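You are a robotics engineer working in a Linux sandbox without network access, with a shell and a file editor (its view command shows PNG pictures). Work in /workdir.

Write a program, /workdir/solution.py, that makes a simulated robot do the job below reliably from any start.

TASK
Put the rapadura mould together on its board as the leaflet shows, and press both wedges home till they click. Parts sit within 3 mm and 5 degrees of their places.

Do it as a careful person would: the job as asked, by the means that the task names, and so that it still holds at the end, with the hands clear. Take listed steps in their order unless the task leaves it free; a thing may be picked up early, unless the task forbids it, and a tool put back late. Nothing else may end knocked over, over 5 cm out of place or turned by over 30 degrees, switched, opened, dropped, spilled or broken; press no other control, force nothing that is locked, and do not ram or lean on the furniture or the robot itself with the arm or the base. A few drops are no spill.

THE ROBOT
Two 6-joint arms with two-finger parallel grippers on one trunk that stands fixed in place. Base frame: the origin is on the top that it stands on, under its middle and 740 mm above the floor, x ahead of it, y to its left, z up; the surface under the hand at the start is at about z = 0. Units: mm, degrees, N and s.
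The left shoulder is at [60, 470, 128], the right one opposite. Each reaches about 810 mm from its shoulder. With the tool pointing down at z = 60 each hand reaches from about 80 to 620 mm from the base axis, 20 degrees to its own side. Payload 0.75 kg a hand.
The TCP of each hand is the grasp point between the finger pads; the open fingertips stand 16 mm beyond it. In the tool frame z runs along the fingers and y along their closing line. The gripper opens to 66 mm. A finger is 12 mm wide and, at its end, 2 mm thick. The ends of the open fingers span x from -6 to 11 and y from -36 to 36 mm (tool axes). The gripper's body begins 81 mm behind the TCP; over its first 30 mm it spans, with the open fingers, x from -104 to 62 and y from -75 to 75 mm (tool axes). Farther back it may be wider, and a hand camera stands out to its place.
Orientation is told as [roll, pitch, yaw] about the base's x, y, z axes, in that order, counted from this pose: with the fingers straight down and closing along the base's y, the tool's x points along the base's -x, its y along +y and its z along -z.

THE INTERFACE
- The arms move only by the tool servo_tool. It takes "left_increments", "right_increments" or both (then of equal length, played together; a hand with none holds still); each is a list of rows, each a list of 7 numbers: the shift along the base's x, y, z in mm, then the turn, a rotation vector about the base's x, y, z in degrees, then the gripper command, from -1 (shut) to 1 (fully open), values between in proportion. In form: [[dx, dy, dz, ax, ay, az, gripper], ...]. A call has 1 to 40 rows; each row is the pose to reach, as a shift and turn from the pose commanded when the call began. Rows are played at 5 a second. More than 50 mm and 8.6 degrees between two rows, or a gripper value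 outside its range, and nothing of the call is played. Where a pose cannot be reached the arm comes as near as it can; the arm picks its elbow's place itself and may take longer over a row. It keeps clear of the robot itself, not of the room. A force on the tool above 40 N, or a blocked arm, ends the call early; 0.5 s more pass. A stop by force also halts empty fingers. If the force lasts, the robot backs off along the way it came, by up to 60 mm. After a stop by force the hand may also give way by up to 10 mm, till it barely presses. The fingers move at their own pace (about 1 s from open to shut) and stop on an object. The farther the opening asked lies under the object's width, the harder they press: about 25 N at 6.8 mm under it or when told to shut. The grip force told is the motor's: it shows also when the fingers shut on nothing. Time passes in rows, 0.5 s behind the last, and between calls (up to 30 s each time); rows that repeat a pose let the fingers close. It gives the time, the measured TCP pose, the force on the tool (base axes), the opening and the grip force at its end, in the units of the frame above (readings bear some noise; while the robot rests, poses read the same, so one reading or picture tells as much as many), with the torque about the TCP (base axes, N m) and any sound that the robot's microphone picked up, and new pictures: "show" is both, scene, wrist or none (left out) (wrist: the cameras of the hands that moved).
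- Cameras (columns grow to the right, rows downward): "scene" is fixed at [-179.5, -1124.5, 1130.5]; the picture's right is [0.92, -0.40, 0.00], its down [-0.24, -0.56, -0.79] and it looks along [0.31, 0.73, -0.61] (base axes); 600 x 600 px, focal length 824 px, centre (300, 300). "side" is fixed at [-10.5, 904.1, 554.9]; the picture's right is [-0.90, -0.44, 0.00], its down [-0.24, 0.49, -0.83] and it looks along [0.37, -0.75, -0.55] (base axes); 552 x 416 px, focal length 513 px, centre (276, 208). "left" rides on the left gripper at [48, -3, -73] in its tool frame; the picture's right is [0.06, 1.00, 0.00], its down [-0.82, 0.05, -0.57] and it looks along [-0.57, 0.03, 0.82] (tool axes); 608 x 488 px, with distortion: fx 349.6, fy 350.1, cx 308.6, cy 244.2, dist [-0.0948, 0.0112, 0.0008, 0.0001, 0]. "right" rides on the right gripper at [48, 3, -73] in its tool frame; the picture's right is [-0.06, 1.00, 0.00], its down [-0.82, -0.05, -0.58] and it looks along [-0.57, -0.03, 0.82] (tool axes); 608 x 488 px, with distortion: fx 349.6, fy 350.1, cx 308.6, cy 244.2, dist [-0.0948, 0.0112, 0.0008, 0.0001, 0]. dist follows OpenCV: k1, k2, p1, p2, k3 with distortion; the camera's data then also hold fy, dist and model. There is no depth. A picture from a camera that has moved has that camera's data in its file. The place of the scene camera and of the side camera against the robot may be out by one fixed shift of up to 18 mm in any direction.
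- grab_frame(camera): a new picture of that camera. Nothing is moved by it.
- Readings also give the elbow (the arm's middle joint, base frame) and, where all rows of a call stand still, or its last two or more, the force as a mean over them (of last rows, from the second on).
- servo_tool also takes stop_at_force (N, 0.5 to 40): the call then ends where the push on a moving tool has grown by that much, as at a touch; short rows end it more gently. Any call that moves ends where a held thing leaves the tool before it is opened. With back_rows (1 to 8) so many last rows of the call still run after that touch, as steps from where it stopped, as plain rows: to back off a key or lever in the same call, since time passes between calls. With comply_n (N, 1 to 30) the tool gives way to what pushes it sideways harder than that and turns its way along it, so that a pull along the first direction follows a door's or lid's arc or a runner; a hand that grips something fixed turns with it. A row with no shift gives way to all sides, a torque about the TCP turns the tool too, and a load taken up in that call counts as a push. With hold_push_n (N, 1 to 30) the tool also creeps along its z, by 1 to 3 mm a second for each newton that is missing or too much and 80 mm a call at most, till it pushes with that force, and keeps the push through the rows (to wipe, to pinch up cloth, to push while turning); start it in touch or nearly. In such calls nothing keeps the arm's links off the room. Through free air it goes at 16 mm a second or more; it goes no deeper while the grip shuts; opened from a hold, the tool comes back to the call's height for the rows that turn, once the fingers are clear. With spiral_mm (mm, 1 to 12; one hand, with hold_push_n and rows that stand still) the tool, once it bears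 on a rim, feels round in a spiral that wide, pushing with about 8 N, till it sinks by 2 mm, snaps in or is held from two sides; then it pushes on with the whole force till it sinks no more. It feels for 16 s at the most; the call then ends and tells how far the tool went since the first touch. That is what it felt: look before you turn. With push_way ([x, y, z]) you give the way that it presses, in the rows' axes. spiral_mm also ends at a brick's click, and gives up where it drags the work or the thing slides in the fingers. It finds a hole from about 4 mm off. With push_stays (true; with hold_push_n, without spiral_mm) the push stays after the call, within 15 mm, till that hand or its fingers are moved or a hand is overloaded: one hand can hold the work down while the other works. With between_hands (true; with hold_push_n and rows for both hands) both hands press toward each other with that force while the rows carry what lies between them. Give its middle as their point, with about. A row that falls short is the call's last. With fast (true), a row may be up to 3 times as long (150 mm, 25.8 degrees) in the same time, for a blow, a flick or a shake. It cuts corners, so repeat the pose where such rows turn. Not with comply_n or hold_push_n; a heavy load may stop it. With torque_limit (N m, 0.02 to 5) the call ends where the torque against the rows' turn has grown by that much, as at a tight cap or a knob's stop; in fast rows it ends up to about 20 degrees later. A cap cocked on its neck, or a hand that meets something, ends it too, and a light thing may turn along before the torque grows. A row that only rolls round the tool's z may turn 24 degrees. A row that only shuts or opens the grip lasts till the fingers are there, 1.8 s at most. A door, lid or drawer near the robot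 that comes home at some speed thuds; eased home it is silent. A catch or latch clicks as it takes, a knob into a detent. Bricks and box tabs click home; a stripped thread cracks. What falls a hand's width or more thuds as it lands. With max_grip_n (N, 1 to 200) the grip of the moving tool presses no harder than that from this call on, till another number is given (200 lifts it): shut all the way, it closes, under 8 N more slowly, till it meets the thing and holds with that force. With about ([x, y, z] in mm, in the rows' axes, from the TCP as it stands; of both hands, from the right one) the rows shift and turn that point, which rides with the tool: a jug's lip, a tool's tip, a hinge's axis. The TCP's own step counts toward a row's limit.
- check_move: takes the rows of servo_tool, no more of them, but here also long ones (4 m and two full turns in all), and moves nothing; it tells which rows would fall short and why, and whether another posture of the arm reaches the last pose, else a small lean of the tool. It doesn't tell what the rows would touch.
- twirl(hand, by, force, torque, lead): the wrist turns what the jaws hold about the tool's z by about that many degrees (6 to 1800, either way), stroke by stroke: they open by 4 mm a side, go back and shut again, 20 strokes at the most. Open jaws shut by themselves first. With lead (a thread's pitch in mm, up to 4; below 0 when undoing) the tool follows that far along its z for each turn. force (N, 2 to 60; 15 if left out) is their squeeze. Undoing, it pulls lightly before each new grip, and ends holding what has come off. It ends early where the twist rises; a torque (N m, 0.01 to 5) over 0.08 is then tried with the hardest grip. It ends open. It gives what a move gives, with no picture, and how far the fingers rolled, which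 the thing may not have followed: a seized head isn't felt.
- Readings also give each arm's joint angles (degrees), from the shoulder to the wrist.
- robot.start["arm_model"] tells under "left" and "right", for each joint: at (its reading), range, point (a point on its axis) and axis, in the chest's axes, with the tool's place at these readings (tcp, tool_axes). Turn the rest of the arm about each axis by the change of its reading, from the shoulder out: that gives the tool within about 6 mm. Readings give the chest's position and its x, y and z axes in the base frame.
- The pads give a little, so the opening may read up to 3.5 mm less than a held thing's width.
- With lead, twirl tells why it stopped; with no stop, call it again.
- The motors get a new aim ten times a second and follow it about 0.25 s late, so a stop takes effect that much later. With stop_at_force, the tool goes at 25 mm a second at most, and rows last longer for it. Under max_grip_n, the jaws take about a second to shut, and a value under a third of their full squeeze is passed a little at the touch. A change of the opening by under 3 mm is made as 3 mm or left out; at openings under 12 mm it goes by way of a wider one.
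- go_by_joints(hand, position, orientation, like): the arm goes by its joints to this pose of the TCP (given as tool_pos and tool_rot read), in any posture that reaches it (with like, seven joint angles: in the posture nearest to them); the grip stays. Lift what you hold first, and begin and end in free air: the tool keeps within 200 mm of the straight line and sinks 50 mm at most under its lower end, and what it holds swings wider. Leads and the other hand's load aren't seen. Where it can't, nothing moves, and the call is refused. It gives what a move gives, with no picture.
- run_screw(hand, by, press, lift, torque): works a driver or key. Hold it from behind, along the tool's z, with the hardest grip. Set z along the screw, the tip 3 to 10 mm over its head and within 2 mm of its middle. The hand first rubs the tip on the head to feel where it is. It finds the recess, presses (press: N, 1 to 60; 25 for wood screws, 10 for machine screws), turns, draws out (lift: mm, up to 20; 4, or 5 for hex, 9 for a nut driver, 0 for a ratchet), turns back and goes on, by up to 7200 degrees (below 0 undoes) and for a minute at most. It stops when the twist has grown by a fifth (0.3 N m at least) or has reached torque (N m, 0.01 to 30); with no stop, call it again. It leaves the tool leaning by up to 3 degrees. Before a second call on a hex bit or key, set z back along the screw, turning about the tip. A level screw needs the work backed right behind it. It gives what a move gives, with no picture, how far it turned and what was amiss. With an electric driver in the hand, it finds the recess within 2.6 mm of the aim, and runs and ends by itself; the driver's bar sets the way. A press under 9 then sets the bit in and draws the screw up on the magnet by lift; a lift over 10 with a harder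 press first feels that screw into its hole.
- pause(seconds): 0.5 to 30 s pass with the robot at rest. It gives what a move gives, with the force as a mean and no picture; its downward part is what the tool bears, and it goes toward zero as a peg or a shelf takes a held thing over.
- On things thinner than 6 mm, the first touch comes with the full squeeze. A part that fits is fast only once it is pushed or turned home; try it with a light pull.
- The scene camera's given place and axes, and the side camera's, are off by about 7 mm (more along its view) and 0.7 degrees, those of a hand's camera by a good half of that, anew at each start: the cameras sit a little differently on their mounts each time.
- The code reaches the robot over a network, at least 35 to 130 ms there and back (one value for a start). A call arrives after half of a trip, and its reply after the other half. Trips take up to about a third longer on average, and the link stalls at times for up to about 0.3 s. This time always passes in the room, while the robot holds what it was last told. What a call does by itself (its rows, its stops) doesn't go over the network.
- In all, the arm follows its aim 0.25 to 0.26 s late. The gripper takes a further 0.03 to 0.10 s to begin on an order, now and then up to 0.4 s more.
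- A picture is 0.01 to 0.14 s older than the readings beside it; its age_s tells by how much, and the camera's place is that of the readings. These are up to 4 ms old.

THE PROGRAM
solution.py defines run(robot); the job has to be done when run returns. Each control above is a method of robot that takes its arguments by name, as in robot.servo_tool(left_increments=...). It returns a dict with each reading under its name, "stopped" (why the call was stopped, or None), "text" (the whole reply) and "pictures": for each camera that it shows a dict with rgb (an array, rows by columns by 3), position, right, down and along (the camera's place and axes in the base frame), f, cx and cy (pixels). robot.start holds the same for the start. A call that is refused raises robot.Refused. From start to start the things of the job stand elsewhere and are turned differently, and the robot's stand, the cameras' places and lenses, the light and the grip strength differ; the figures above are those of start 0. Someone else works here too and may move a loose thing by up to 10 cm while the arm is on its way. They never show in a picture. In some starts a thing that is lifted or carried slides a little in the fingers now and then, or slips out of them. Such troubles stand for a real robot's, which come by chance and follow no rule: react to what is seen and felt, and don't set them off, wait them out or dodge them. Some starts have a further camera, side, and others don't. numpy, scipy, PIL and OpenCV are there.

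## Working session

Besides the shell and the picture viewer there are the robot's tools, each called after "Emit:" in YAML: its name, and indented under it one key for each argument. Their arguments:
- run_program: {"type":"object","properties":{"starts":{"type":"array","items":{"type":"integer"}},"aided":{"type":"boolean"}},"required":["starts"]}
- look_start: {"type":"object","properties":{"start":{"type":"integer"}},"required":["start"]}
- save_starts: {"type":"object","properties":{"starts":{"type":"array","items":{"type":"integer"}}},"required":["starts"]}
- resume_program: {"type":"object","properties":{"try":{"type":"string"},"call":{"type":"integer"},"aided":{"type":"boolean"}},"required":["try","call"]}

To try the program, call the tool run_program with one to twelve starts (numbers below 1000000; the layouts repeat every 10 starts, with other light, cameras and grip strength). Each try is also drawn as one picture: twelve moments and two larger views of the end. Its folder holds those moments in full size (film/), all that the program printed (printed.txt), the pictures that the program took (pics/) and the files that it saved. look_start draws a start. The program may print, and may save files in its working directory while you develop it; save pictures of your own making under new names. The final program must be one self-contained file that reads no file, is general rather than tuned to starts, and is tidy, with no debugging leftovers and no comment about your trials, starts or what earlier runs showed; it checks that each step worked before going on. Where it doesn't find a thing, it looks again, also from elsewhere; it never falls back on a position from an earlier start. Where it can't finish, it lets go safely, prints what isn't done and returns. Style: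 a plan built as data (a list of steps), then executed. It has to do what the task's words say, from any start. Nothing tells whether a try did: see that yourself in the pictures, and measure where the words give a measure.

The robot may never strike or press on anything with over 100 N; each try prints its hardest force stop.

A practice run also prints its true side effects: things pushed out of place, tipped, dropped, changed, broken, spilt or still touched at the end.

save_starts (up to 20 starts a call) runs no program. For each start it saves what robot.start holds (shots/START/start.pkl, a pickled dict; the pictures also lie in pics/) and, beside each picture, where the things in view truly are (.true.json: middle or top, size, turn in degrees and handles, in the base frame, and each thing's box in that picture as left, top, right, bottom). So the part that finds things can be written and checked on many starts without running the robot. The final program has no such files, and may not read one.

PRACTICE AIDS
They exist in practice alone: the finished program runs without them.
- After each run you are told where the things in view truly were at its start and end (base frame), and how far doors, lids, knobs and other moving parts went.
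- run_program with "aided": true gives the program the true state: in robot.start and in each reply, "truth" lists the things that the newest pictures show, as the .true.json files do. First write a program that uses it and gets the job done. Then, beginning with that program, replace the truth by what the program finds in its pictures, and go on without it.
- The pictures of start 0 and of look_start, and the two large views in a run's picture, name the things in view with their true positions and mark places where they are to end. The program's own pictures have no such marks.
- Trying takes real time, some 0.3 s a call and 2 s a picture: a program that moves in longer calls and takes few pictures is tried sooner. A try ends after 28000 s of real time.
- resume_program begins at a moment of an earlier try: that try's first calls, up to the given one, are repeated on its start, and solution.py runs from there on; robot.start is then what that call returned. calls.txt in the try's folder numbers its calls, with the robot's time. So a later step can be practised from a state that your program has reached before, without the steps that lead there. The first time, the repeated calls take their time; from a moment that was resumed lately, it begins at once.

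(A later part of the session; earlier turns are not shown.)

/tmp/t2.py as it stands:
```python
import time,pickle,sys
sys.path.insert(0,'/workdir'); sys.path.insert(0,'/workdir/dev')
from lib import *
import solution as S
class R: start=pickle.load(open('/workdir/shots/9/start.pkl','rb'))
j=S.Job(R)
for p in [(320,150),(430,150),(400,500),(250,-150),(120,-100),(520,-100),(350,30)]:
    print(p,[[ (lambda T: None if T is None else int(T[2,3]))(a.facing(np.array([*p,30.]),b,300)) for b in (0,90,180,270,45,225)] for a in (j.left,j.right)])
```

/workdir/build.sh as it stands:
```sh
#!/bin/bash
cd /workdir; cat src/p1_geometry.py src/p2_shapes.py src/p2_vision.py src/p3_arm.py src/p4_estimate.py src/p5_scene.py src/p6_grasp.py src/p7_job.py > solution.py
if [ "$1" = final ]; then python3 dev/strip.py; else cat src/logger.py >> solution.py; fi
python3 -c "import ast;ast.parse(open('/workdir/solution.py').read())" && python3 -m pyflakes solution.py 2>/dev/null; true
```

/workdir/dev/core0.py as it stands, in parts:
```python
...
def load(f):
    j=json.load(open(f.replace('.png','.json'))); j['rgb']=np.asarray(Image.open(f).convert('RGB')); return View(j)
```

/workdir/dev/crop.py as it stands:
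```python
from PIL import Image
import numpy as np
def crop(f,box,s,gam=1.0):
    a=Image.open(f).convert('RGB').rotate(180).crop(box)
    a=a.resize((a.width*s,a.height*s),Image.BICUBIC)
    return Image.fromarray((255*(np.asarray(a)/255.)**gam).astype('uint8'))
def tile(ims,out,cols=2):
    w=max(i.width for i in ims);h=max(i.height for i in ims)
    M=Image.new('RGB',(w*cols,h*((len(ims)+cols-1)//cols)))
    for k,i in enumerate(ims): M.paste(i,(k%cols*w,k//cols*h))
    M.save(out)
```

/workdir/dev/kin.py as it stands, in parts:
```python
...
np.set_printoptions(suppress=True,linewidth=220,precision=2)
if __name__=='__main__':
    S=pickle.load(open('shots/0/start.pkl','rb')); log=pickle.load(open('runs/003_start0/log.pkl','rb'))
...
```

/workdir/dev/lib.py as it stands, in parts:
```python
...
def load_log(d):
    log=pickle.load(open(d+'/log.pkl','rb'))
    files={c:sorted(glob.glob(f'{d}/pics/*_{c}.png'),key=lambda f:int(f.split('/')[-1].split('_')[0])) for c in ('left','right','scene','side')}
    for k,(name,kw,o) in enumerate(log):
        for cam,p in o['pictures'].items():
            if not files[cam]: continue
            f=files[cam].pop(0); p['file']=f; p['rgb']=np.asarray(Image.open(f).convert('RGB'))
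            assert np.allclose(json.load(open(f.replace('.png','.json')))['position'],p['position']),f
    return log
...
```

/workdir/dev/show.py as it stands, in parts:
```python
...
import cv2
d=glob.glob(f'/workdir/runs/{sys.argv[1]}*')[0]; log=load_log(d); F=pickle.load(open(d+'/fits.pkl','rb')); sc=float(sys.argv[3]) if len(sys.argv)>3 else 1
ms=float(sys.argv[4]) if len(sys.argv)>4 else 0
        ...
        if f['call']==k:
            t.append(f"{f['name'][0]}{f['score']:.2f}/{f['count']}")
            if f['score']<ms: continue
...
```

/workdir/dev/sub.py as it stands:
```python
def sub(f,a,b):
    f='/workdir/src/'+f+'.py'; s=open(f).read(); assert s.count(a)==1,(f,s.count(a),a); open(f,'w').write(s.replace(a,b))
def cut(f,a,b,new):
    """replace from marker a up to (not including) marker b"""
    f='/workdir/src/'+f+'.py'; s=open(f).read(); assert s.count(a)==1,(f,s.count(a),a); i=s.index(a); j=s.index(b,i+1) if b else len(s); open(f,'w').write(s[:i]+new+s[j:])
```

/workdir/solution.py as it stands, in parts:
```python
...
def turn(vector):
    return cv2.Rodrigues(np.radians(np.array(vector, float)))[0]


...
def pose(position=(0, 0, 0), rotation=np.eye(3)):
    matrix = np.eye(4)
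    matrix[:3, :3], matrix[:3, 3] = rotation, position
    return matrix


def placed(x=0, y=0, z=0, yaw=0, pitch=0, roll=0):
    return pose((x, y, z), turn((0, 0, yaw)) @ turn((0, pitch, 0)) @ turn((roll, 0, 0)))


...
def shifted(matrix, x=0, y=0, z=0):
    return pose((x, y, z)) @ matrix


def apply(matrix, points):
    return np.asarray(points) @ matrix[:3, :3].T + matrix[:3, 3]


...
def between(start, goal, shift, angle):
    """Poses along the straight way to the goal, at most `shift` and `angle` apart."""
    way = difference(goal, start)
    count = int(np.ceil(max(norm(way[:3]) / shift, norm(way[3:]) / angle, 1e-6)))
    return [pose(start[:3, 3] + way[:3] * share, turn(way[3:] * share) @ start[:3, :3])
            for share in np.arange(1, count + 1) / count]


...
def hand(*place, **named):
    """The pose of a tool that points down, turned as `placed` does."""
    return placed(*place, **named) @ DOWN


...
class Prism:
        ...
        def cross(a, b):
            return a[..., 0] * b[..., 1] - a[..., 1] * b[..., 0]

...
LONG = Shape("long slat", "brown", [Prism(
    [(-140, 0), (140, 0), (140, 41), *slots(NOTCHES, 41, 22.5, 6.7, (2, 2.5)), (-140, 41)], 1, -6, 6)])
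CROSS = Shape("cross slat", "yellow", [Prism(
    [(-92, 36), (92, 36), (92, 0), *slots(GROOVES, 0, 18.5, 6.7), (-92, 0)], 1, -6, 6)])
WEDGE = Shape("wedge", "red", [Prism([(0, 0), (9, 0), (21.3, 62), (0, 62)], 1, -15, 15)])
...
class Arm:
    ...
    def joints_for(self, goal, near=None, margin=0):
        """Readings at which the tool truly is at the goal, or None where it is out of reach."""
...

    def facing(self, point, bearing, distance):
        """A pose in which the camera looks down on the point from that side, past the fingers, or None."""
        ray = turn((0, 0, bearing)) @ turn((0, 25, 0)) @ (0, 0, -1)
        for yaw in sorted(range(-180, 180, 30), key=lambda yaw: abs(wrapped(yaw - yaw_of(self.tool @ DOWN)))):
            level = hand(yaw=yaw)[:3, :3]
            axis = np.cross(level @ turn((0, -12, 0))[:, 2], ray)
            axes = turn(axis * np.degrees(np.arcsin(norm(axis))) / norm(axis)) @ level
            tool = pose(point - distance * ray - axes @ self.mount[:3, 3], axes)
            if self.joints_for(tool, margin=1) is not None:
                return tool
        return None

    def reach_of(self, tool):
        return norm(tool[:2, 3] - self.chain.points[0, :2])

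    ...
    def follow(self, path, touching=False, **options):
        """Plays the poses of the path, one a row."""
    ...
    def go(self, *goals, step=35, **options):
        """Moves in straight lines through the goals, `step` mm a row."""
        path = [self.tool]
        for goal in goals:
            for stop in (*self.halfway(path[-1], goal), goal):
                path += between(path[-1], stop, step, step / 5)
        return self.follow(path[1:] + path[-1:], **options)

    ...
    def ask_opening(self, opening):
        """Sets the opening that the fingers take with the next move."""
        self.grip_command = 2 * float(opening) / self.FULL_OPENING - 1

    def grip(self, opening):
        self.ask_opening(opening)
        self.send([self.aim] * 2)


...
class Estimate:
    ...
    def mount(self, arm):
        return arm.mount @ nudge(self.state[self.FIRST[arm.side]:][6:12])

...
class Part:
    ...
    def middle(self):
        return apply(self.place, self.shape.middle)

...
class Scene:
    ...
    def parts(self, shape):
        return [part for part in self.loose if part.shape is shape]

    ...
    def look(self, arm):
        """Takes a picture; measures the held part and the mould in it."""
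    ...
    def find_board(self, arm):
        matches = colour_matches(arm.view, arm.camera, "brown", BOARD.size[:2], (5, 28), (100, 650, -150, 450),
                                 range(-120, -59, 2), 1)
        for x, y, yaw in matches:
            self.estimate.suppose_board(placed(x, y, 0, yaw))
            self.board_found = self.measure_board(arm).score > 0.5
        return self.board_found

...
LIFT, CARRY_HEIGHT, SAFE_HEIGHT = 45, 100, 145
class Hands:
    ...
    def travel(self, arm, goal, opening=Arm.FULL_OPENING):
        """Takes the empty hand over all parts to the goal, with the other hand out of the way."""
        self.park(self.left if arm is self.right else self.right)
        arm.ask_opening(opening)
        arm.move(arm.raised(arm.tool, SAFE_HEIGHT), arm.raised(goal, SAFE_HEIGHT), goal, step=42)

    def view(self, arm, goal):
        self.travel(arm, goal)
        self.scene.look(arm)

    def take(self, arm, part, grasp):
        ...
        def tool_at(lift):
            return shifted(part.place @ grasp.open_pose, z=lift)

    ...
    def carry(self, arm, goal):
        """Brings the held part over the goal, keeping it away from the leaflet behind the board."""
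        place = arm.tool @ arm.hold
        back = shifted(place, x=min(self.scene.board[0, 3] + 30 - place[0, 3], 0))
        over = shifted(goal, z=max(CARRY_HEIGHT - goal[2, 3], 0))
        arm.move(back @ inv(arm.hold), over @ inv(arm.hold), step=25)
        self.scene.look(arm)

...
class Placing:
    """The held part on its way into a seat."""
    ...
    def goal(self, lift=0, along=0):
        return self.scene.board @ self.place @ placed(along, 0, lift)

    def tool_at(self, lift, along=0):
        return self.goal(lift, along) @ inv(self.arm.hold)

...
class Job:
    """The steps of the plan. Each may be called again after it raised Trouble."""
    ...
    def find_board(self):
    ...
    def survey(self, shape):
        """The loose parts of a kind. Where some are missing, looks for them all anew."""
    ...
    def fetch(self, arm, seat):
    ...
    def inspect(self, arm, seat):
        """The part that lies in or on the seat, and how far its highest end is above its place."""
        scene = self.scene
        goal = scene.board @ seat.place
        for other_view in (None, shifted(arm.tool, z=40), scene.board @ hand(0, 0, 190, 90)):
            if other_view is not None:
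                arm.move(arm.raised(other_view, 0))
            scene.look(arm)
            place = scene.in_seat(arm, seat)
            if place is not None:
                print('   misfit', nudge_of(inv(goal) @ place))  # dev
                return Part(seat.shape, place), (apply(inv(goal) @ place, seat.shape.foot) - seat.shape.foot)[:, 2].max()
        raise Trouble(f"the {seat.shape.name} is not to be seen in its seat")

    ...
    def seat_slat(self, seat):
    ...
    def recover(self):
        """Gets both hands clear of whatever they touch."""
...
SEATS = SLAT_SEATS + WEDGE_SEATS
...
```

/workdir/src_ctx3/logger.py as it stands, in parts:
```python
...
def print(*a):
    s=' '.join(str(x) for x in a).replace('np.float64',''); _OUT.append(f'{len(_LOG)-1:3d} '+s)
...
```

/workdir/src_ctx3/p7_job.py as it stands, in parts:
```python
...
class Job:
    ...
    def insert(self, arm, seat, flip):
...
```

```bash
cd /workdir; grep -H misfit runs/016_*/out.txt runs/015_*/out.txt | sed 's/runs.01._start//; s/.out.txt//; s/misfit//' | awk '{k=$1; sub(/:.*/,"",k); printf "%s%s", (k==p?" ":"\n"), $0; p=k}' | tr -s ' ' | sed -E 's/[0-9]+: ?([0-9]+) \[ ?([^ ]+) ([^ ]+) ([^ ]+) ([^ ]+) ([^ ]+) [^]]*\]/\1:\4,\6/g' | cut -c1-220; cat > dev/best.py <<'E'
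"""best.py run:call ... : last fit of the picture, cropped"""
from lib import *
import cv2
ims=[];sc=1.0
for w in sys.argv[1:]:
    r,k=w.split(':');k=int(k); d=glob.glob(f'/workdir/runs/{r}')[0]; log=pickle.load(open(d+'/log.pkl','rb')); log=load_log(d); F=pickle.load(open(d+'/fits.pkl','rb'))
    k=max(i for i in range(k+1) if log[i][2]['pictures']); p=next(iter(log[k][2]['pictures'].values())); im=(255*(p['rgb']/255.)**.8).astype(np.uint8)
    fs=[f for f in F if f['call']==k]
    for f,c in ((fs[0],(0,255,255)),(fs[-1],(0,0,255))):
        for u in f['px'].astype(float): cv2.circle(im,tuple(np.round(u*16).astype(int).tolist()),12,c,-1,cv2.LINE_AA,4)
    im=np.ascontiguousarray(im[::-1,::-1]); cv2.putText(im,w+' '+' '.join(f"{f['name'][0]}{f['score']:.2f}/{f['count']}" for f in fs),(4,14),0,.42,(255,255,0),1,cv2.LINE_AA); ims.append(Image.fromarray(im))
tile(ims,'v/m.png',min(3,len(ims)))
E
python3 dev/best.py 016_start30:215 016_start31:248 016_start38:155 016_start36:155 016_start31:67 016_start39:435
```

```text
41:1.1,0.4 67:0.6,0.1 98:0.4,-0. 133:2.,-0.2 162:1.1,0.3 207:1.9,1. 215:2.2,1. 269:1.8,1. 278:2.4,1. 332:1.8,1.1 341:2.4,1.4
44:0.4,0.2 67:2.8,1. 92:0.3,-0. 118:0.5,0.3 155:1.,-0.2 189:0.8,0. 248:18.6,-0.9
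41:0.3,0. 72:0.7,-0. 95:0.2,-0. 125:0.3,-0.1 158:1.2,-0.1 213:0.2,0.4 256:0.8,0.4 279:0.,0.3 308:0.1,0.3
63:0.6,0.2 91:0.5,0.1 114:0.2,0.3 146:2.,-0.4 154:1.,0.5 181:1.8,-0.2 246:1.1,0.2 300:0.3,0.3 327:0.2,0.4 354:-0.1,0.3
41:0.8,0.3 64:0.6,0. 95:0.9,0.1 125:0.5,-0.1 169:0.8,0.7 211:0.7,0.7 260:0.2,-0. 294:0.5,1.1 319:-0.3,0.1
53:0.4,0.1 78:0.4,0. 117:1.4,0.4 164:0.6,0.2 193:1.6,-0. 252:0.5,0.4 307:0.2,0.1 338:0.1,0.2 363:-0.2,0.3
41:0.9,0.2 64:0.8,0.1 93:0.9,0.1 123:1.3,-0.2 147:3.5,0.8 155:3.4,1.1 180:1.7,0.2 204:1.1,0.6 257:0.7,0. 291:0.3,0. 316:-0.2,0.3
45:1.,0.1 70:1.2,0.4 95:0.7,0. 133:0.7,-0.2 160:1.6,-0.1 186:1.4,0.5 232:2.7,-0.9 242:0.6,0.1 267:0.3,-0.1 297:-0.1,0.4
55:0.7,0.3 79:0.8,0.3 116:0.7,0.2 155:14.5,-0.6
41:0.5,0.1 87:0.4,-0. 121:0.3,-0. 156:0.5,-0.2 181:0.3,0.2 276:0.6,0.6 344:0.7,0.7 384:-0.,0.4 421:0.7,4.1 469:-0.6,0.2
40:0.8,0.2 64:0.6,0.2
61:0.4,0.1 92:0.6,0.
43:1.,0.3 75:0.9,0.2
42:0.6,0.1 64:0.8,0.2 99:0.9,0. 134:0.6,-0.1 178:0.7,0.7 222:0.9,0.7 273:0.7,0.4 300:0.1,0. 328:-0.3,0.2
47:0.1,0.1 92:0.6,0. 126:1.3,0.2 161:0.1,0.1
```

View /workdir/v/m.png

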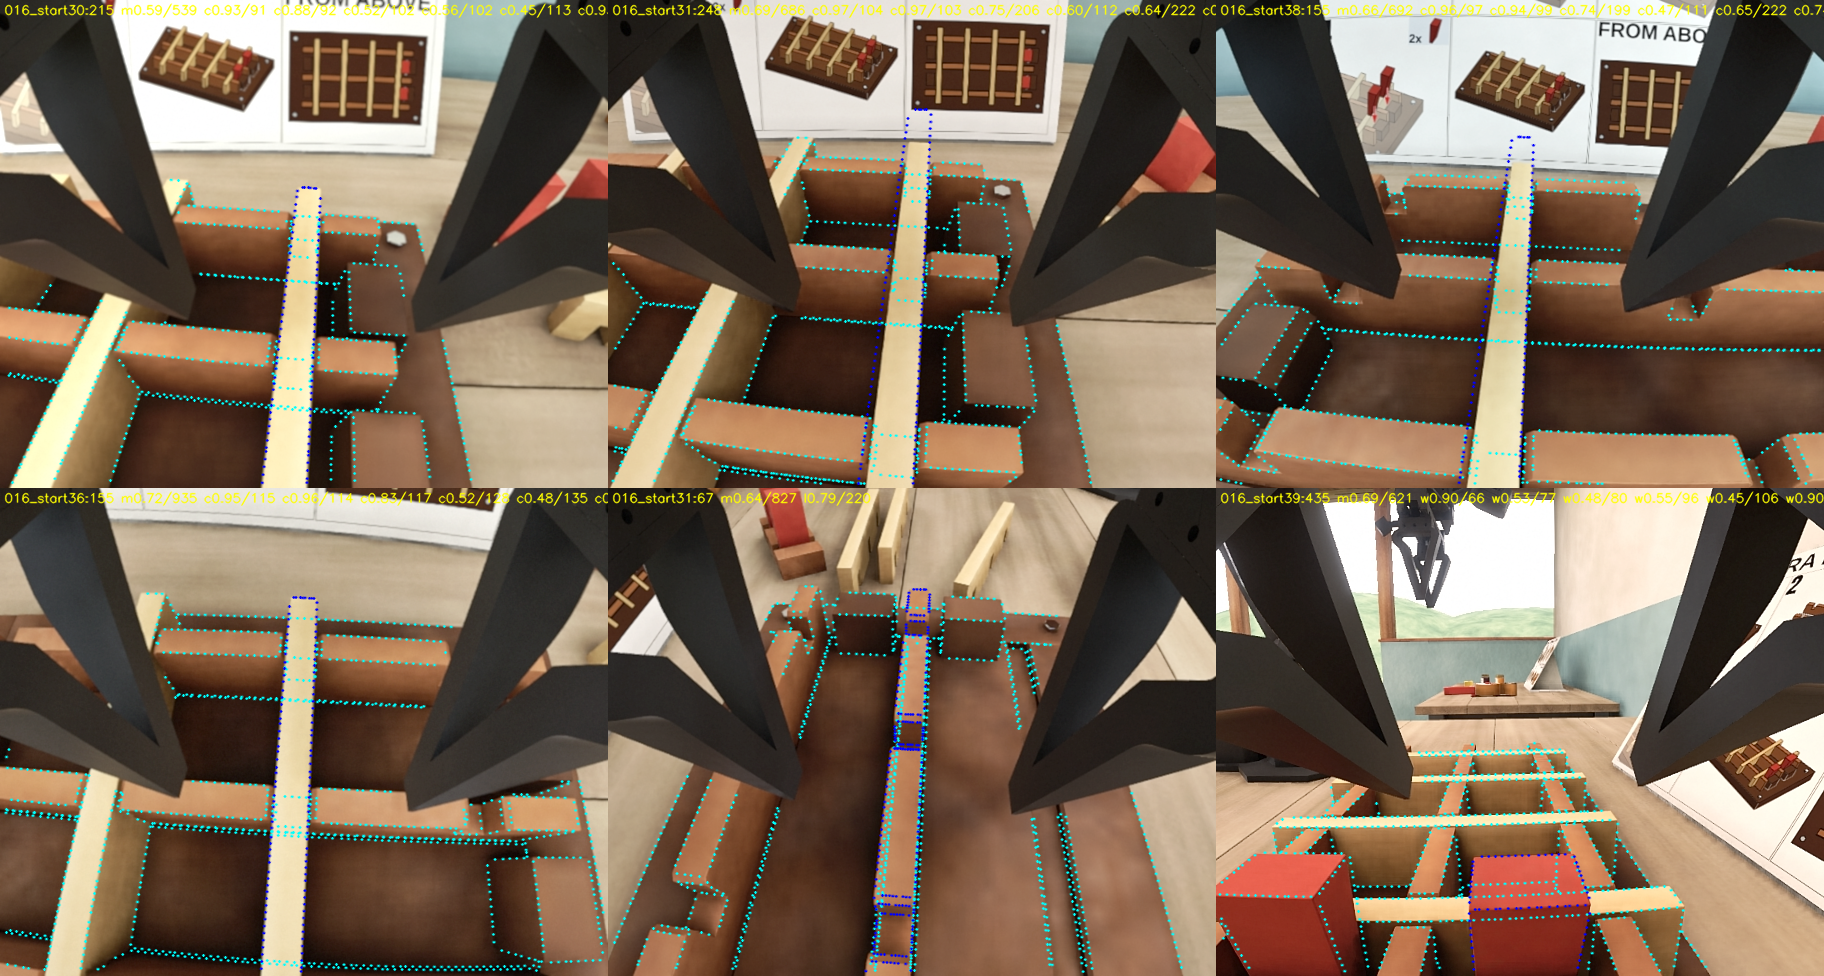

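```bash
cd /workdir; awk '$1>=395 && $1<=470' runs/016_start39/out.txt | cut -c1-150; python3 - <<'E'
import sys; sys.path.insert(0,'/workdir/dev')
from sub import *
cut('p3_arm','    def facing(','    def reach_of','''    def facing(self, point, bearing, distance):
        """A pose in which the camera looks down on the point from that side, past the fingers, or None."""
        ray = turn((0, 0, bearing)) @ turn((0, 32, 0)) @ (0, 0, -1)
        for yaw in (180, 150, 210, 120, 240, 90, 270):
            level = hand(yaw=bearing + yaw)[:3, :3]
            axis = np.cross(level @ turn((0, -14, 0))[:, 2], ray)
            axes = turn(axis * np.degrees(np.arcsin(norm(axis))) / norm(axis)) @ level
            tool = pose(point - distance * ray - axes @ self.mount[:3, 3], axes)
            if self.joints_for(tool, margin=1) is not None:
                return tool
        return None

''')
cut('p7_job','        for other_view in (None','            scene.look(arm)\n            place','''        across = {LONG: 180, CROSS: 90, WEDGE: -110}[seat.shape]
        for bearing, distance in ((across, 190), (across + 35, 210), (across - 35, 230)):
            self.hands.travel(arm, arm.facing(apply(goal, seat.shape.middle), bearing, distance))
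''')
E
cat > src/x_drop.py <<'E'

def run(robot):
    rng=np.random.default_rng(int(abs(robot.start['pictures']['left']['rgb'].astype(int).sum())))
    job=Job(robot); sc=job.scene; job.find_board(); job.survey(WEDGE); job.survey(LONG); job.survey(CROSS)
    job.survey=lambda shape: sc.parts(shape)
    layout=int(round(sc.parts(WEDGE)[0].middle[1]))
    nseat=int(rng.choice([0,1,2,2,3,3,4,5,5,7])); print('NSEAT',nseat)
    done={LONG:0,CROSS:0,WEDGE:0}
    for i,seat in enumerate(SEATS):
        arm=job.right if seat.shape is WEDGE else job.left
        try:
            if i<nseat: job.seat_slat(seat); continue
            done[seat.shape]+=1
            if done[seat.shape]>2+(seat.shape is CROSS and nseat==3): continue
            job.fetch(arm,seat); p=Placing(sc,arm,seat)
            if rng.random()<.5 and done[seat.shape]==1:
                job.hands.carry(arm,p.goal(seat.entry+30)); arm.go(p.tool_at(seat.entry+rng.uniform(5,35))); path=[arm.tool,shifted(arm.tool,*rng.normal(size=2)*2,-5)]
            else:
                path=between(arm.tool,p.tool_at(CARRY_HEIGHT-30),12,3); k=rng.integers(1,len(path)-2); arm.go(path[k]); path=path[k:k+3]
            arm.lost=Part(arm.held,arm.tool@arm.hold); arm.held=None; arm.ask_opening(40); arm.follow(path)
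            job.recover()
        except Trouble as t:
            print('TROUBLE',t); job.recover()
            if arm.held: arm.lost=Part(arm.held,arm.tool@arm.hold); arm.held=None; arm.grip(40); job.recover()

E
./build.sh; python3 - <<'E'
s=open('/workdir/solution.py').read(); l=open('/workdir/src/logger.py').read()
open('/workdir/solution.py','w').write(s[:-len(l)]+open('/workdir/src/x_drop.py').read()+l)
E
sed -i 's/(0,90,180,270,45,225)\] for a/(0,90,180,270,45,225,135,315)] for a/' /tmp/t2.py; cat >> /tmp/t2.py <<'E'
for bx in (320,370):
  B=S.placed(bx,150,0,-90)
  for seat in S.SEATS:
    a=j.right if seat.shape is S.WEDGE else j.left; across={S.LONG: 180, S.CROSS: 90, S.WEDGE: -110}[seat.shape]
    print(seat.shape.name,[(lambda T: None if T is None else int(T[2,3]))(a.facing(S.apply(B@seat.place,seat.shape.middle),b,d)) for b,d in ((across, 190), (across + 35, 210), (across - 35, 230))],end='; ')
E
python3 /tmp/t2.py
```

```text
395    take 32 [ 0.2  0.5  5.6  0.2 -0.3  0.1]
401    gripped 28.7 [-0.5  0.5 -0.5]
405       still 0.57 [ 0.5  0.   0.  -0.1 -0.  -0. ] slid 0.94 [ 0.3  0.  -1.9 -0.   0.4 -0. ]
409    line up 0.89 [ 1.6 -0.1 42.4 -0.1 -0.  -0. ]
411    push 6 [ 1.3  1.1  1.1  0.6 -0.2 -0.4] [-0.3 -4.5 12.5]
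412    push 12 [ 2.   1.3  0.8  1.2 -0.3 -0.6] [ 0.  -6.  16.9]
413    push 16 [ 2.7  1.4  0.2  1.7 -0.5 -0.8] [ -3.7 -11.5  15.6]
414    push 20 [ 3.1  1.9 -0.6  1.9 -0.9 -0.5] [-1.5 -9.8 19.7]
415    push 24 [ 3.3  2.1 -0.9  2.2 -1.  -0.5] [ -4.4 -13.9  21. ]
416    push 28 [ 3.5  2.2 -1.3  2.6 -1.2 -0.5] [ -5.5 -14.9  22.4]
421    misfit [-0.4  1.6  0.7 -0.8  4.1  0.3]
428    push 6 [ 0.8  3.5  3.8  1.1 -0.2 -0.3] [1.3 0.8 9. ]
429    push 12 [ 0.9  6.2  3.6  2.  -0.6 -0.6] [ 0.8  2.  15.4]
430    push 16 [ 1.   6.5  3.5  2.4 -0.7 -0.6] [-2.9  0.5 18.9]
431    push 20 [ 1.3  7.1  3.9  2.7 -1.1 -0.1] [-1.   0.5 18.9]
432    push 24 [ 3.7  7.4  3.5  3.1 -1.7 -0.5] [ 0.8  1.4 19.3]
433    push 28 [ 4.1  7.6  3.5  3.6 -1.6 -0.4] [ 2.8  4.4 22.8]
435 press a wedge home: TROUBLE the wedge does not click
439   chose [354.3  23.9  60.9] [  9.4   0.   57.5  23.5  -0.  178.5] 11.7
445    take 45 [-1.5  1.2  1.   0.5  0.4  0.5]
448    gripped 28.7 [-0.2 -0.4 -0.6]
457    line up 2.57 [-0.  -0.2 44.   0.3  0.3 -0.1]
459    line up 0.27 [ 2.3  0.1 43.1  0.1  0.2 -0. ]
461    push 6 [ 0.1 -0.2  0.9  0.6 -0.2 -0.1] [ 1.9  3.8 15.4]
462    push 12 [-0.2 -0.5  0.8  1.1 -0.6 -0.2] [ 1.1 -0.2 15.5]
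463    push 16 [ 0.3  0.8  0.4  1.5 -0.8 -0.1] [-5.8 -9.4 13.4]
464    !! None snap 28.7 [352.2  27.7  86.6]
464    push 20 [-0.2  0.1 -0.4  1.9 -0.8 -0.2] [ -6.8 -11.   16.8]
469    misfit [ 0.  -0.2 -0.6 -0.2  0.2 -0.1]
469 clear the hands
470 The mould is together, and both wedges have clicked.
(320, 150) [[229, 230, 230, None, 230, 230, 230, None], [None, None, None, 228, None, 227, None, None]]
(430, 150) [[None, 230, 230, None, 229, 230, 230, None], [None, None, None, 216, None, 221, None, None]]
(400, 500) [[228, 230, 230, 230, 230, 230, 230, 230], [None, None, None, None, None, None, None, None]]
(250, -150) [[None, 230, None, None, 225, None, None, None], [229, 229, None, 229, None, 229, None, 229]]
(120, -100) [[None, 222, None, None, 230, None, None, None], [229, None, None, 229, 229, None, None, 229]]
(520, -100) [[None, 218, None, None, None, None, 218, None], [None, None, 229, 229, None, 229, None, None]]
(350, 30) [[None, 230, 230, None, 230, None, 230, None], [None, None, 227, 229, None, 229, None, 228]]
long slat [152, 169, 186]; long slat [152, 169, 186]; long slat [152, 169, 186]; cross slat [155, 172, 189]; cross slat [155, 172, 189]; cross slat [155, 172, 189]; cross slat [155, 172, 189]; wedge [167, 184, 201]; wedge [167, 184, 201]; long slat [152, 169, 186]; long slat [152, 169, 186]; long slat [152, 169, 186]; cross slat [155, 172, 189]; cross slat [155, 172, 189]; cross slat [155, 172, 189]; cross slat [155, 172, 189]; wedge [167, 184, 201]; wedge [167, 184, 201]; 
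```

Emit:
run_program:
  starts: [50,51,52,53,55,56,57,58]
  aided: true

```text
start 50: the program ran to its end; ended at 399 s after 212 calls; force stops 0; side effects: none; picture: runs/017_start50/film.png
truly, at the start (base frame, mm): long slat middle [391.0, 372.0, 21.0], turned -13.0 degrees; long slat middle [352.0, 455.0, 21.0], turned -6.0 degrees; long slat middle [444.0, 538.0, 21.0], turned 13.0 degrees; cross slat middle [191.0, -52.0, 18.0], turned -72.0 degrees; cross slat middle [281.0, -154.0, 18.0], turned -94.0 degrees; cross slat middle [357.0, -166.0, 18.0], turned -92.0 degrees; cross slat middle [409.0, -197.0, 18.0], turned -102.0 degrees; wedge middle [493.0, -91.0, 37.0], turned -86.0 degrees; wedge middle [497.0, -145.0, 37.0], turned -86.0 degrees; wedge holder middle [495.0, -112.0, 11.0], turned -86.0 degrees; leaflet middle [687.0, 148.0, 133.0], turned -86.0 degrees
truly, at the end (base frame, mm): long slat middle [436.0, 150.0, 46.0], turned -90.0 degrees; long slat middle [370.0, 150.0, 46.0], turned -90.0 degrees; long slat middle [290.0, 189.0, 36.0], turned -72.0 degrees; cross slat middle [191.0, -52.0, 18.0], turned -72.0 degrees; cross slat middle [328.0, -81.0, 31.0], turned -139.0 degrees; cross slat middle [358.0, -167.0, 18.0], turned -93.0 degrees; cross slat middle [409.0, -197.0, 18.0], turned -102.0 degrees; wedge middle [337.0, 28.0, 62.0], turned -91.0 degrees; wedge middle [424.0, -66.0, 11.0], turned -124.0 degrees; wedge holder middle [495.0, -112.0, 11.0], turned -86.0 degrees; rapadura block middle [710.0, -350.0, 17.0], turned -86.0 degrees; rapadura block middle [708.0, -385.0, 51.0], turned -82.0 degrees; leaflet middle [687.0, 148.0, 133.0], turned -86.0 degrees
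210   VIEW right [[-0.9982, 0.0453, 0.0404, 465.2873], [0.0596, 0.6063, 0.793, -252.525], [0.0115, 0.794, -0.6079, 288.0238]]
212   VIEW right [[-0.6634, 0.4621, 0.5885, 352.0063], [0.7479, 0.3864, 0.5397, -202.1915], [0.022, 0.7982, -0.6019, 288.7445]]

start 51: the program ran to its end; ended at 360 s after 194 calls; force stops 0; side effects: none; picture: runs/017_start51/film.png
truly, at the start (base frame, mm): long slat middle [348.0, 397.0, 21.0], turned 1.0 degrees; long slat middle [351.0, 469.0, 21.0], turned 1.0 degrees; long slat middle [453.0, 532.0, 21.0], turned -6.0 degrees; cross slat middle [172.0, -160.0, 18.0], turned -122.0 degrees; cross slat middle [311.0, -138.0, 18.0], turned -108.0 degrees; cross slat middle [403.0, -197.0, 18.0], turned -91.0 degrees; cross slat middle [434.0, -160.0, 18.0], turned -90.0 degrees; wedge middle [502.0, -146.0, 37.0], turned -61.0 degrees; wedge middle [528.0, -194.0, 37.0], turned -61.0 degrees; wedge holder middle [512.0, -165.0, 11.0], turned -61.0 degrees; leaflet middle [665.0, 135.0, 133.0], turned -87.0 degrees
truly, at the end (base frame, mm): long slat middle [351.0, 414.0, 13.0], turned 2.0 degrees; long slat middle [351.0, 469.0, 21.0], turned 1.0 degrees; long slat middle [452.0, 306.0, 44.0], turned -36.0 degrees; cross slat middle [368.0, 185.0, 48.0], turned -180.0 degrees; cross slat middle [351.0, 52.0, 48.0], turned -153.0 degrees; cross slat middle [378.0, -198.0, 6.0], turned -89.0 degrees; cross slat middle [416.0, -160.0, 6.0], turned -89.0 degrees; wedge middle [456.0, -104.0, 15.0], turned 3.0 degrees; wedge middle [397.0, -55.0, 11.0], turned -86.0 degrees; wedge holder middle [512.0, -165.0, 11.0], turned -61.0 degrees; leaflet middle [666.0, 135.0, 133.0], turned -87.0 degrees
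192   VIEW right [[-0.9983, 0.0359, 0.0452, 423.4646], [0.0577, 0.5953, 0.8014, -162.0668], [0.0019, 0.8027, -0.5964, 279.4435]]
194   VIEW right [[-0.6672, 0.4438, 0.5983, 315.0782], [0.7449, 0.3964, 0.5367, -117.7826], [0.001, 0.8037, -0.595, 277.6369]]

start 52: the program ran to its end; ended at 310 s after 180 calls; force stops 0; side effects: none; picture: runs/017_start52/film.png
truly, at the start (base frame, mm): long slat middle [341.0, 362.0, 21.0], turned 3.0 degrees; long slat middle [455.0, 434.0, 21.0], turned -13.0 degrees; long slat middle [402.0, 539.0, 21.0], turned -9.0 degrees; cross slat middle [165.0, -191.0, 18.0], turned -91.0 degrees; cross slat middle [253.0, -165.0, 18.0], turned -103.0 degrees; cross slat middle [316.0, -138.0, 18.0], turned -87.0 degrees; cross slat middle [429.0, -132.0, 18.0], turned -81.0 degrees; wedge middle [507.0, -131.0, 37.0], turned -94.0 degrees; wedge middle [503.0, -185.0, 37.0], turned -94.0 degrees; wedge holder middle [505.0, -153.0, 11.0], turned -94.0 degrees; leaflet middle [620.0, 141.0, 133.0], turned -93.0 degrees
truly, at the end (base frame, mm): long slat middle [254.0, 151.0, 46.0], turned 90.0 degrees; long slat middle [387.0, 149.0, 46.0], turned -90.0 degrees; long slat middle [320.0, 149.0, 46.0], turned -90.0 degrees; cross slat middle [165.0, -191.0, 18.0], turned -91.0 degrees; cross slat middle [251.0, -188.0, 18.0], turned -107.0 degrees; cross slat middle [278.0, -79.0, 18.0], turned 19.0 degrees; cross slat middle [428.0, -132.0, 18.0], turned -80.0 degrees; wedge middle [507.0, -130.0, 37.0], turned -94.0 degrees; wedge middle [457.0, -69.0, 15.0], turned 94.0 degrees; wedge holder middle [506.0, -152.0, 11.0], turned -94.0 degrees; rapadura block middle [658.0, -385.0, 51.0],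 turned -82.0 degrees; rapadura block middle [660.0, -350.0, 17.0], turned -86.0 degrees; leaflet middle [620.0, 141.0, 133.0], turned -93.0 degrees; rapadura block middle [655.0, -420.0, 17.0], turned -93.0 degrees
178   VIEW right [[-0.9977, 0.0451, 0.051, 450.4435], [0.0679, 0.5965, 0.7998, -269.2685], [0.0056, 0.8014, -0.5981, 288.4705]]
180   VIEW right [[-0.6599, 0.4598, 0.5942, 336.6841], [0.7511, 0.3861, 0.5354, -219.63], [0.0168, 0.7997, -0.6002, 287.5576]]

start 53: the program ran to its end; ended at 492 s after 301 calls; force stops 1, the hardest at 44 N; side effects: none; picture: runs/017_start53/film.png
truly, at the start (base frame, mm): long slat middle [328.0, 348.0, 21.0], turned -1.0 degrees; long slat middle [459.0, 423.0, 21.0], turned 8.0 degrees; long slat middle [437.0, 539.0, 21.0], turned 10.0 degrees; cross slat middle [211.0, -189.0, 18.0], turned -114.0 degrees; cross slat middle [337.0, -159.0, 18.0], turned -80.0 degrees; cross slat middle [409.0, -191.0, 18.0], turned -91.0 degrees; cross slat middle [461.0, -138.0, 18.0], turned -87.0 degrees; wedge middle [520.0, -37.0, 37.0], turned -99.0 degrees; wedge middle [512.0, -90.0, 37.0], turned -99.0 degrees; wedge holder middle [517.0, -58.0, 11.0], turned -99.0 degrees; leaflet middle [694.0, 76.0, 133.0], turned -95.0 degrees
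truly, at the end (base frame, mm): long slat middle [304.0, 149.0, 46.0], turned 90.0 degrees; long slat middle [451.0, 150.0, 36.0], turned -90.0 degrees; long slat middle [370.0, 149.0, 46.0], turned -90.0 degrees; cross slat middle [248.0, 77.0, 42.0], turned -132.0 degrees; cross slat middle [369.0, 44.0, 55.0], turned 0.0 degrees; cross slat middle [409.0, -191.0, 18.0], turned -91.0 degrees; cross slat middle [460.0, -140.0, 18.0], turned -86.0 degrees; wedge middle [442.0, -45.0, 39.0], turned -32.0 degrees; wedge middle [450.0, -34.0, 15.0], turned 85.0 degrees; wedge holder middle [517.0, -57.0, 11.0], turned -99.0 degrees; leaflet middle [694.0, 76.0, 133.0], turned -95.0 degrees
299   VIEW right [[-0.9978, 0.0484, 0.0459, 453.4013], [0.0658, 0.6055, 0.7931, -169.6506], [0.0106, 0.7944, -0.6073, 286.5002]]
301   VIEW right [[-0.6614, 0.466, 0.5877, 340.3587], [0.7498, 0.392, 0.533, -120.9782], [0.018, 0.7932, -0.6087, 284.7904]]

start 55: the program ran to its end; ended at 506 s after 268 calls; force stops 0; side effects: none; picture: runs/017_start55/film.png
truly, at the start (base frame, mm): long slat middle [322.0, 376.0, 21.0], turned -14.0 degrees; long slat middle [395.0, 465.0, 21.0], turned -1.0 degrees; long slat middle [393.0, 523.0, 21.0], turned -2.0 degrees; cross slat middle [113.0, -142.0, 18.0], turned -90.0 degrees; cross slat middle [191.0, -143.0, 18.0], turned -83.0 degrees; cross slat middle [242.0, -133.0, 18.0], turned -88.0 degrees; cross slat middle [294.0, -141.0, 18.0], turned -80.0 degrees; wedge middle [463.0, -91.0, 37.0], turned -92.0 degrees; wedge middle [461.0, -145.0, 37.0], turned -92.0 degrees; wedge holder middle [462.0, -113.0, 11.0], turned -92.0 degrees; leaflet middle [657.0, 151.0, 133.0], turned -92.0 degrees
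truly, at the end (base frame, mm): long slat middle [320.0, 376.0, 21.0], turned -13.0 degrees; long slat middle [255.0, 149.0, 46.0], turned -90.0 degrees; long slat middle [320.0, 149.0, 46.0], turned -90.0 degrees; cross slat middle [113.0, -142.0, 18.0], turned -90.0 degrees; cross slat middle [335.0, -151.0, 6.0], turned 78.0 degrees; cross slat middle [241.0, -133.0, 18.0], turned -87.0 degrees; cross slat middle [282.0, -112.0, 33.0], turned -96.0 degrees; wedge middle [538.0, -10.0, 24.0], turned 178.0 degrees; wedge middle [266.0, -22.0, 48.0], turned -90.0 degrees; wedge holder middle [462.0, -113.0, 11.0], turned -92.0 degrees; leaflet middle [657.0, 151.0, 133.0], turned -92.0 degrees
265   VIEW left [[-0.0428, -0.7652, -0.6423, 499.1941], [-0.8952, 0.3148, -0.3155, 104.1981], [0.4436, 0.5615, -0.6985, 298.2393]]
268   VIEW right [[-0.6636, 0.4542, 0.5944, 265.1107], [0.748, 0.3884, 0.5382, -123.4071], [0.0136, 0.8018, -0.5975, 290.4751]]

start 56: the program ran to its end; ended at 421 s after 215 calls; force stops 0; side effects: none; picture: runs/017_start56/film.png
truly, at the start (base frame, mm): long slat middle [354.0, 375.0, 21.0], turned 3.0 degrees; long slat middle [374.0, 442.0, 21.0], turned -1.0 degrees; long slat middle [358.0, 521.0, 21.0], turned -13.0 degrees; cross slat middle [131.0, -106.0, 18.0], turned -128.0 degrees; cross slat middle [225.0, -160.0, 18.0], turned -95.0 degrees; cross slat middle [440.0, -170.0, 18.0], turned -85.0 degrees; cross slat middle [281.0, -155.0, 18.0], turned -87.0 degrees; wedge middle [555.0, -104.0, 37.0], turned -126.0 degrees; wedge middle [524.0, -148.0, 37.0], turned -126.0 degrees; wedge holder middle [543.0, -122.0, 11.0], turned -126.0 degrees; leaflet middle [637.0, 172.0, 133.0], turned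 -94.0 degrees
truly, at the end (base frame, mm): long slat middle [321.0, 149.0, 46.0], turned 90.0 degrees; long slat middle [254.0, 149.0, 46.0], turned -90.0 degrees; long slat middle [386.0, 150.0, 46.0], turned -90.0 degrees; cross slat middle [131.0, -106.0, 18.0], turned -128.0 degrees; cross slat middle [241.0, -88.0, 23.0], turned -130.0 degrees; cross slat middle [440.0, -170.0, 18.0], turned -85.0 degrees; cross slat middle [279.0, -115.0, 28.0], turned -100.0 degrees; wedge middle [496.0, -108.0, 4.0], turned -117.0 degrees; wedge middle [335.0, -47.0, 27.0], turned -90.0 degrees; wedge holder middle [542.0, -122.0, 11.0], turned -126.0 degrees; rapadura block middle [660.0, -350.0, 17.0], turned -86.0 degrees; rapadura block middle [658.0, -385.0, 51.0], turned -82.0 degrees; leaflet middle [637.0, 172.0, 133.0], turned -94.0 degrees; rapadura block middle [655.0, -420.0, 17.0], turned -93.0 degrees
213   VIEW right [[-0.998, 0.0414, 0.0484, 503.5553], [0.0635, 0.5981, 0.7989, -242.635], [0.0041, 0.8004, -0.5995, 278.7542]]
215   VIEW right [[-0.6666, 0.4577, 0.5884, 388.3531], [0.7453, 0.3955, 0.5368, -189.34], [0.013, 0.7963, -0.6047, 277.1132]]

start 57: the program ran to its end; ended at 382 s after 205 calls; force stops 0; side effects: none; picture: runs/017_start57/film.png
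truly, at the start (base frame, mm): long slat middle [331.0, 375.0, 21.0], turned 0.0 degrees; long slat middle [310.0, 434.0, 21.0], turned -3.0 degrees; long slat middle [357.0, 512.0, 21.0], turned 11.0 degrees; cross slat middle [170.0, -33.0, 18.0], turned -81.0 degrees; cross slat middle [258.0, -138.0, 18.0], turned -81.0 degrees; cross slat middle [333.0, -135.0, 18.0], turned -91.0 degrees; cross slat middle [400.0, -141.0, 18.0], turned -78.0 degrees; wedge middle [488.0, -53.0, 37.0], turned -109.0 degrees; wedge middle [471.0, -104.0, 37.0], turned -109.0 degrees; leaflet middle [618.0, 242.0, 133.0], turned -94.0 degrees; rapadura block middle [658.0, -385.0, 51.0], turned -82.0 degrees; rapadura block middle [655.0, -420.0, 17.0], turned -93.0 degrees; rapadura block middle [660.0, -350.0, 17.0], turned -86.0 degrees
truly, at the end (base frame, mm): long slat middle [321.0, 296.0, 50.0], turned -88.0 degrees; long slat middle [386.0, 150.0, 46.0], turned -90.0 degrees; long slat middle [357.0, 512.0, 21.0], turned 11.0 degrees; cross slat middle [170.0, -33.0, 18.0], turned -81.0 degrees; cross slat middle [323.0, 204.0, 68.0], turned -176.0 degrees; cross slat middle [319.0, 110.0, 57.0], turned -163.0 degrees; cross slat middle [400.0, -141.0, 18.0], turned -78.0 degrees; wedge middle [481.0, 16.0, 11.0], turned -93.0 degrees; wedge middle [483.0, -89.0, 37.0], turned -101.0 degrees; wedge holder middle [481.0, -74.0, 11.0], turned -109.0 degrees; leaflet middle [618.0, 242.0, 133.0], turned -94.0 degrees
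203   VIEW right [[-0.998, 0.041, 0.0472, 429.6996], [0.0624, 0.599, 0.7983, -169.7898], [0.0045, 0.7997, -0.6003, 283.5433]]
205   VIEW right [[-0.6709, 0.454, 0.5864, 314.4176], [0.7411, 0.3829, 0.5515, -123.3118], [0.0259, 0.8045, -0.5933, 281.5589]]

start 58: the program ran to its end; ended at 494 s after 269 calls; force stops 0; side effects: none; picture: runs/017_start58/film.png
truly, at the start (base frame, mm): long slat middle [311.0, 364.0, 21.0], turned 6.0 degrees; long slat middle [341.0, 437.0, 21.0], turned 0.0 degrees; long slat middle [337.0, 478.0, 21.0], turned 3.0 degrees; cross slat middle [113.0, -137.0, 18.0], turned -103.0 degrees; cross slat middle [181.0, -157.0, 18.0], turned -100.0 degrees; cross slat middle [268.0, -139.0, 18.0], turned -70.0 degrees; cross slat middle [395.0, -161.0, 18.0], turned -60.0 degrees; wedge middle [524.0, -97.0, 37.0], turned -91.0 degrees; wedge middle [523.0, -151.0, 37.0], turned -91.0 degrees; wedge holder middle [523.0, -118.0, 11.0], turned -91.0 degrees; leaflet middle [622.0, 192.0, 133.0], turned -91.0 degrees
truly, at the end (base frame, mm): long slat middle [386.0, 150.0, 46.0], turned 90.0 degrees; long slat middle [321.0, 149.0, 46.0], turned -90.0 degrees; long slat middle [254.0, 149.0, 46.0], turned -90.0 degrees; cross slat middle [113.0, -137.0, 18.0], turned -103.0 degrees; cross slat middle [237.0, -81.0, 6.0], turned -163.0 degrees; cross slat middle [320.0, 159.0, 66.0], turned -1.0 degrees; cross slat middle [347.0, -88.0, 6.0], turned 18.0 degrees; wedge middle [506.0, -38.0, 4.0], turned -16.0 degrees; wedge middle [287.0, 28.0, 62.0], turned -90.0 degrees; wedge holder middle [523.0, -120.0, 11.0], turned -91.0 degrees; leaflet middle [622.0, 192.0, 133.0], turned -91.0 degrees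; rapadura block middle [660.0, -350.0, 17.0], turned -86.0 degrees; rapadura block middle [658.0, -385.0, 51.0], turned -82.0 degrees
267   VIEW right [[-0.9982, 0.0424, 0.0417, 431.0945], [0.0589, 0.6075, 0.7922, -194.3517], [0.0082, 0.7932, -0.6089, 288.6319]]
269   VIEW right [[-0.6696, 0.4629, 0.5808, 319.8849], [0.7425, 0.3964, 0.54, -145.2402], [0.0198, 0.7928, -0.6091, 288.0995]]
```

```bash
cd /workdir; grep -H -E "TROUBLE|!! stop|NSEAT|misfit" runs/017_*/out.txt | sed 's/runs.017_start//; s/.out.txt//' | cut -c1-110 | tr -s ' ' | tr '\n' ';'; cat > dev/drops.py <<'E'
from lib import *
import re
def samples(pattern='runs/01[678]_*'):
    out=[]
    for d in sorted(glob.glob('/workdir/'+pattern)):
        lines=open(d+'/out.txt').read().split('\n')
        if not any('LOST' in l for l in lines): continue
        log=None; cur=None; F=pickle.load(open(d+'/fits.pkl','rb')); log=load_log(d); nseat=0
        for l in lines:
            if 'misfit' in l: nseat+=1
            m=re.match(r' *(\d+) +LOST (.*) \[(.*)\] (.*)',l)
            if m: cur=dict(run=d.split('/')[-1],name=m[2],lost=np.array(m[3].split(),float),yaw=float(m[4]),views=[],nseat=nseat); out.append(cur)
            m=re.match(r' *(\d+) +VIEW (\w+) (.*)',l)
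            if m:
                k=int(m[1]); cam=np.vstack([eval(m[3]),[0,0,0,1]]); f=[f for f in F if f['call']==k][0]
                cur['views'].append(dict(call=k,side=m[2],camera=cam,picture=log[k][2]['pictures'][m[2]],board=cam@f['guess']@np.eye(4),board_fit=cam@f['place'],score=f['score'],opening=log[k-1][2][m[2]+'_opening']))
                cur['truth']={(t['name'],*t['centre']):t for kk in [v['call'] for v in cur['views']] for j in (kk-1,kk) for t in log[j][2].get('truth',[])}
    return out
if __name__=='__main__':
    import cv2
    S=samples(); pickle.dump(S,open('/tmp/drops.pkl','wb')); print(len(S),[len(s['views']) for s in S])
    ims=[]
    for i,s in enumerate(S):
        v=s['views'][min(1,len(s['views'])-1)]; im=np.ascontiguousarray(v['picture']['rgb'][::-1,::-1][130:450,104:504]); im=cv2.resize(im,None,fx=.6,fy=.6,interpolation=cv2.INTER_AREA)
        cv2.putText(im,f"{i} {s['run'][-2:]} {s['name']}",(2,12),0,.42,(0,0,255),1,cv2.LINE_AA); ims.append(Image.fromarray(im))
    tile(ims,'v/m.png',8)
E
python3 dev/drops.py
```

```text
50: 22 NSEAT 1;50: 52 misfit [0.2 0.1 0.4 0.6 0. 0.2];50:150 TROUBLE the left arm cannot reach [ 357. -136. 66.];51: 20 NSEAT 0;52: 20 NSEAT 2;52: 47 misfit [0.6 0.4 0.3 0.5 0. 0.1];52: 78 misfit [ 0.3 0.4 0.2 0.4 -0.1 -0.2];52:141 TROUBLE the left arm cannot reach [ 265. -138. 65.];52:152 TROUBLE the wedge is not where it was;53: 22 NSEAT 5;53: 52 misfit [-0. 0.2 0.4 0.3 -0.1 0. ];53: 81 misfit [ 0. 0.3 0.3 0.3 0. -0.1];53:102 misfit [0.3 0.2 0.5 0.3 0.1 0.1];53:131 misfit [ 1.2 -0.2 7.6 -0.1 -4.1 -0.4];53:139 !! stopped in row 6 (left hand): the force on the tool passed its limit at 44 N (the readings are fr;53:143 misfit [ 0.7 -0.1 7.7 -0.1 -4.1 -0.4];53:143 TROUBLE the cross slat stands 14 mm too high;53:168 misfit [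 0.9 -0. 7.5 -0.2 -3.8 -0.5];53:180 misfit [ 0.8 -0.3 7.3 -0.2 -4. -0.5];53:180 TROUBLE the cross slat stands 14 mm too high;55: 23 NSEAT 3;55: 34 !! stopped in row 4 (left hand): the held thing left the tool; the commanded pose is now the measure;55: 34 TROUBLE the long slat has slipped out of the fingers;55: 78 misfit [ 0.4 0.2 0.3 0.2 0.1 -0.1];55:109 misfit [ 0.5 0.3 0.3 0.2 -0.1 0. ];55:122 !! stopped in row 4 (left hand): the held thing left the tool; the commanded pose is now the measure;55:122 TROUBLE the cross slat has slipped out of the fingers;55:205 TROUBLE the cross slat is not where it was;56: 22 NSEAT 2;56: 46 misfit [-0. 0.2 0.3 0.2 -0. 0. ];56: 74 misfit [ 0.6 0.6 0.3 0.3 -0. -0. ];57: 24 NSEAT 0;58: 22 NSEAT 3;58: 45 misfit [-0.1 0.3 0.5 0.3 -0.1 -0.2];58: 73 misfit [ 0.5 0.4 0.4 0.2 0. -0. ];58:109 misfit [ 0.4 -0. 0.1 0.5 -0.1 -0.3];42 [4, 6, 1, 5, 6, 4, 5, 4, 5, 6, 5, 5, 4, 4, 4, 4, 4, 5, 4, 4, 4, 6, 5, 5, 4, 5, 4, 5, 5, 4, 4, 5, 6, 6, 6, 4, 4, 6, 5, 5, 4, 4]
```

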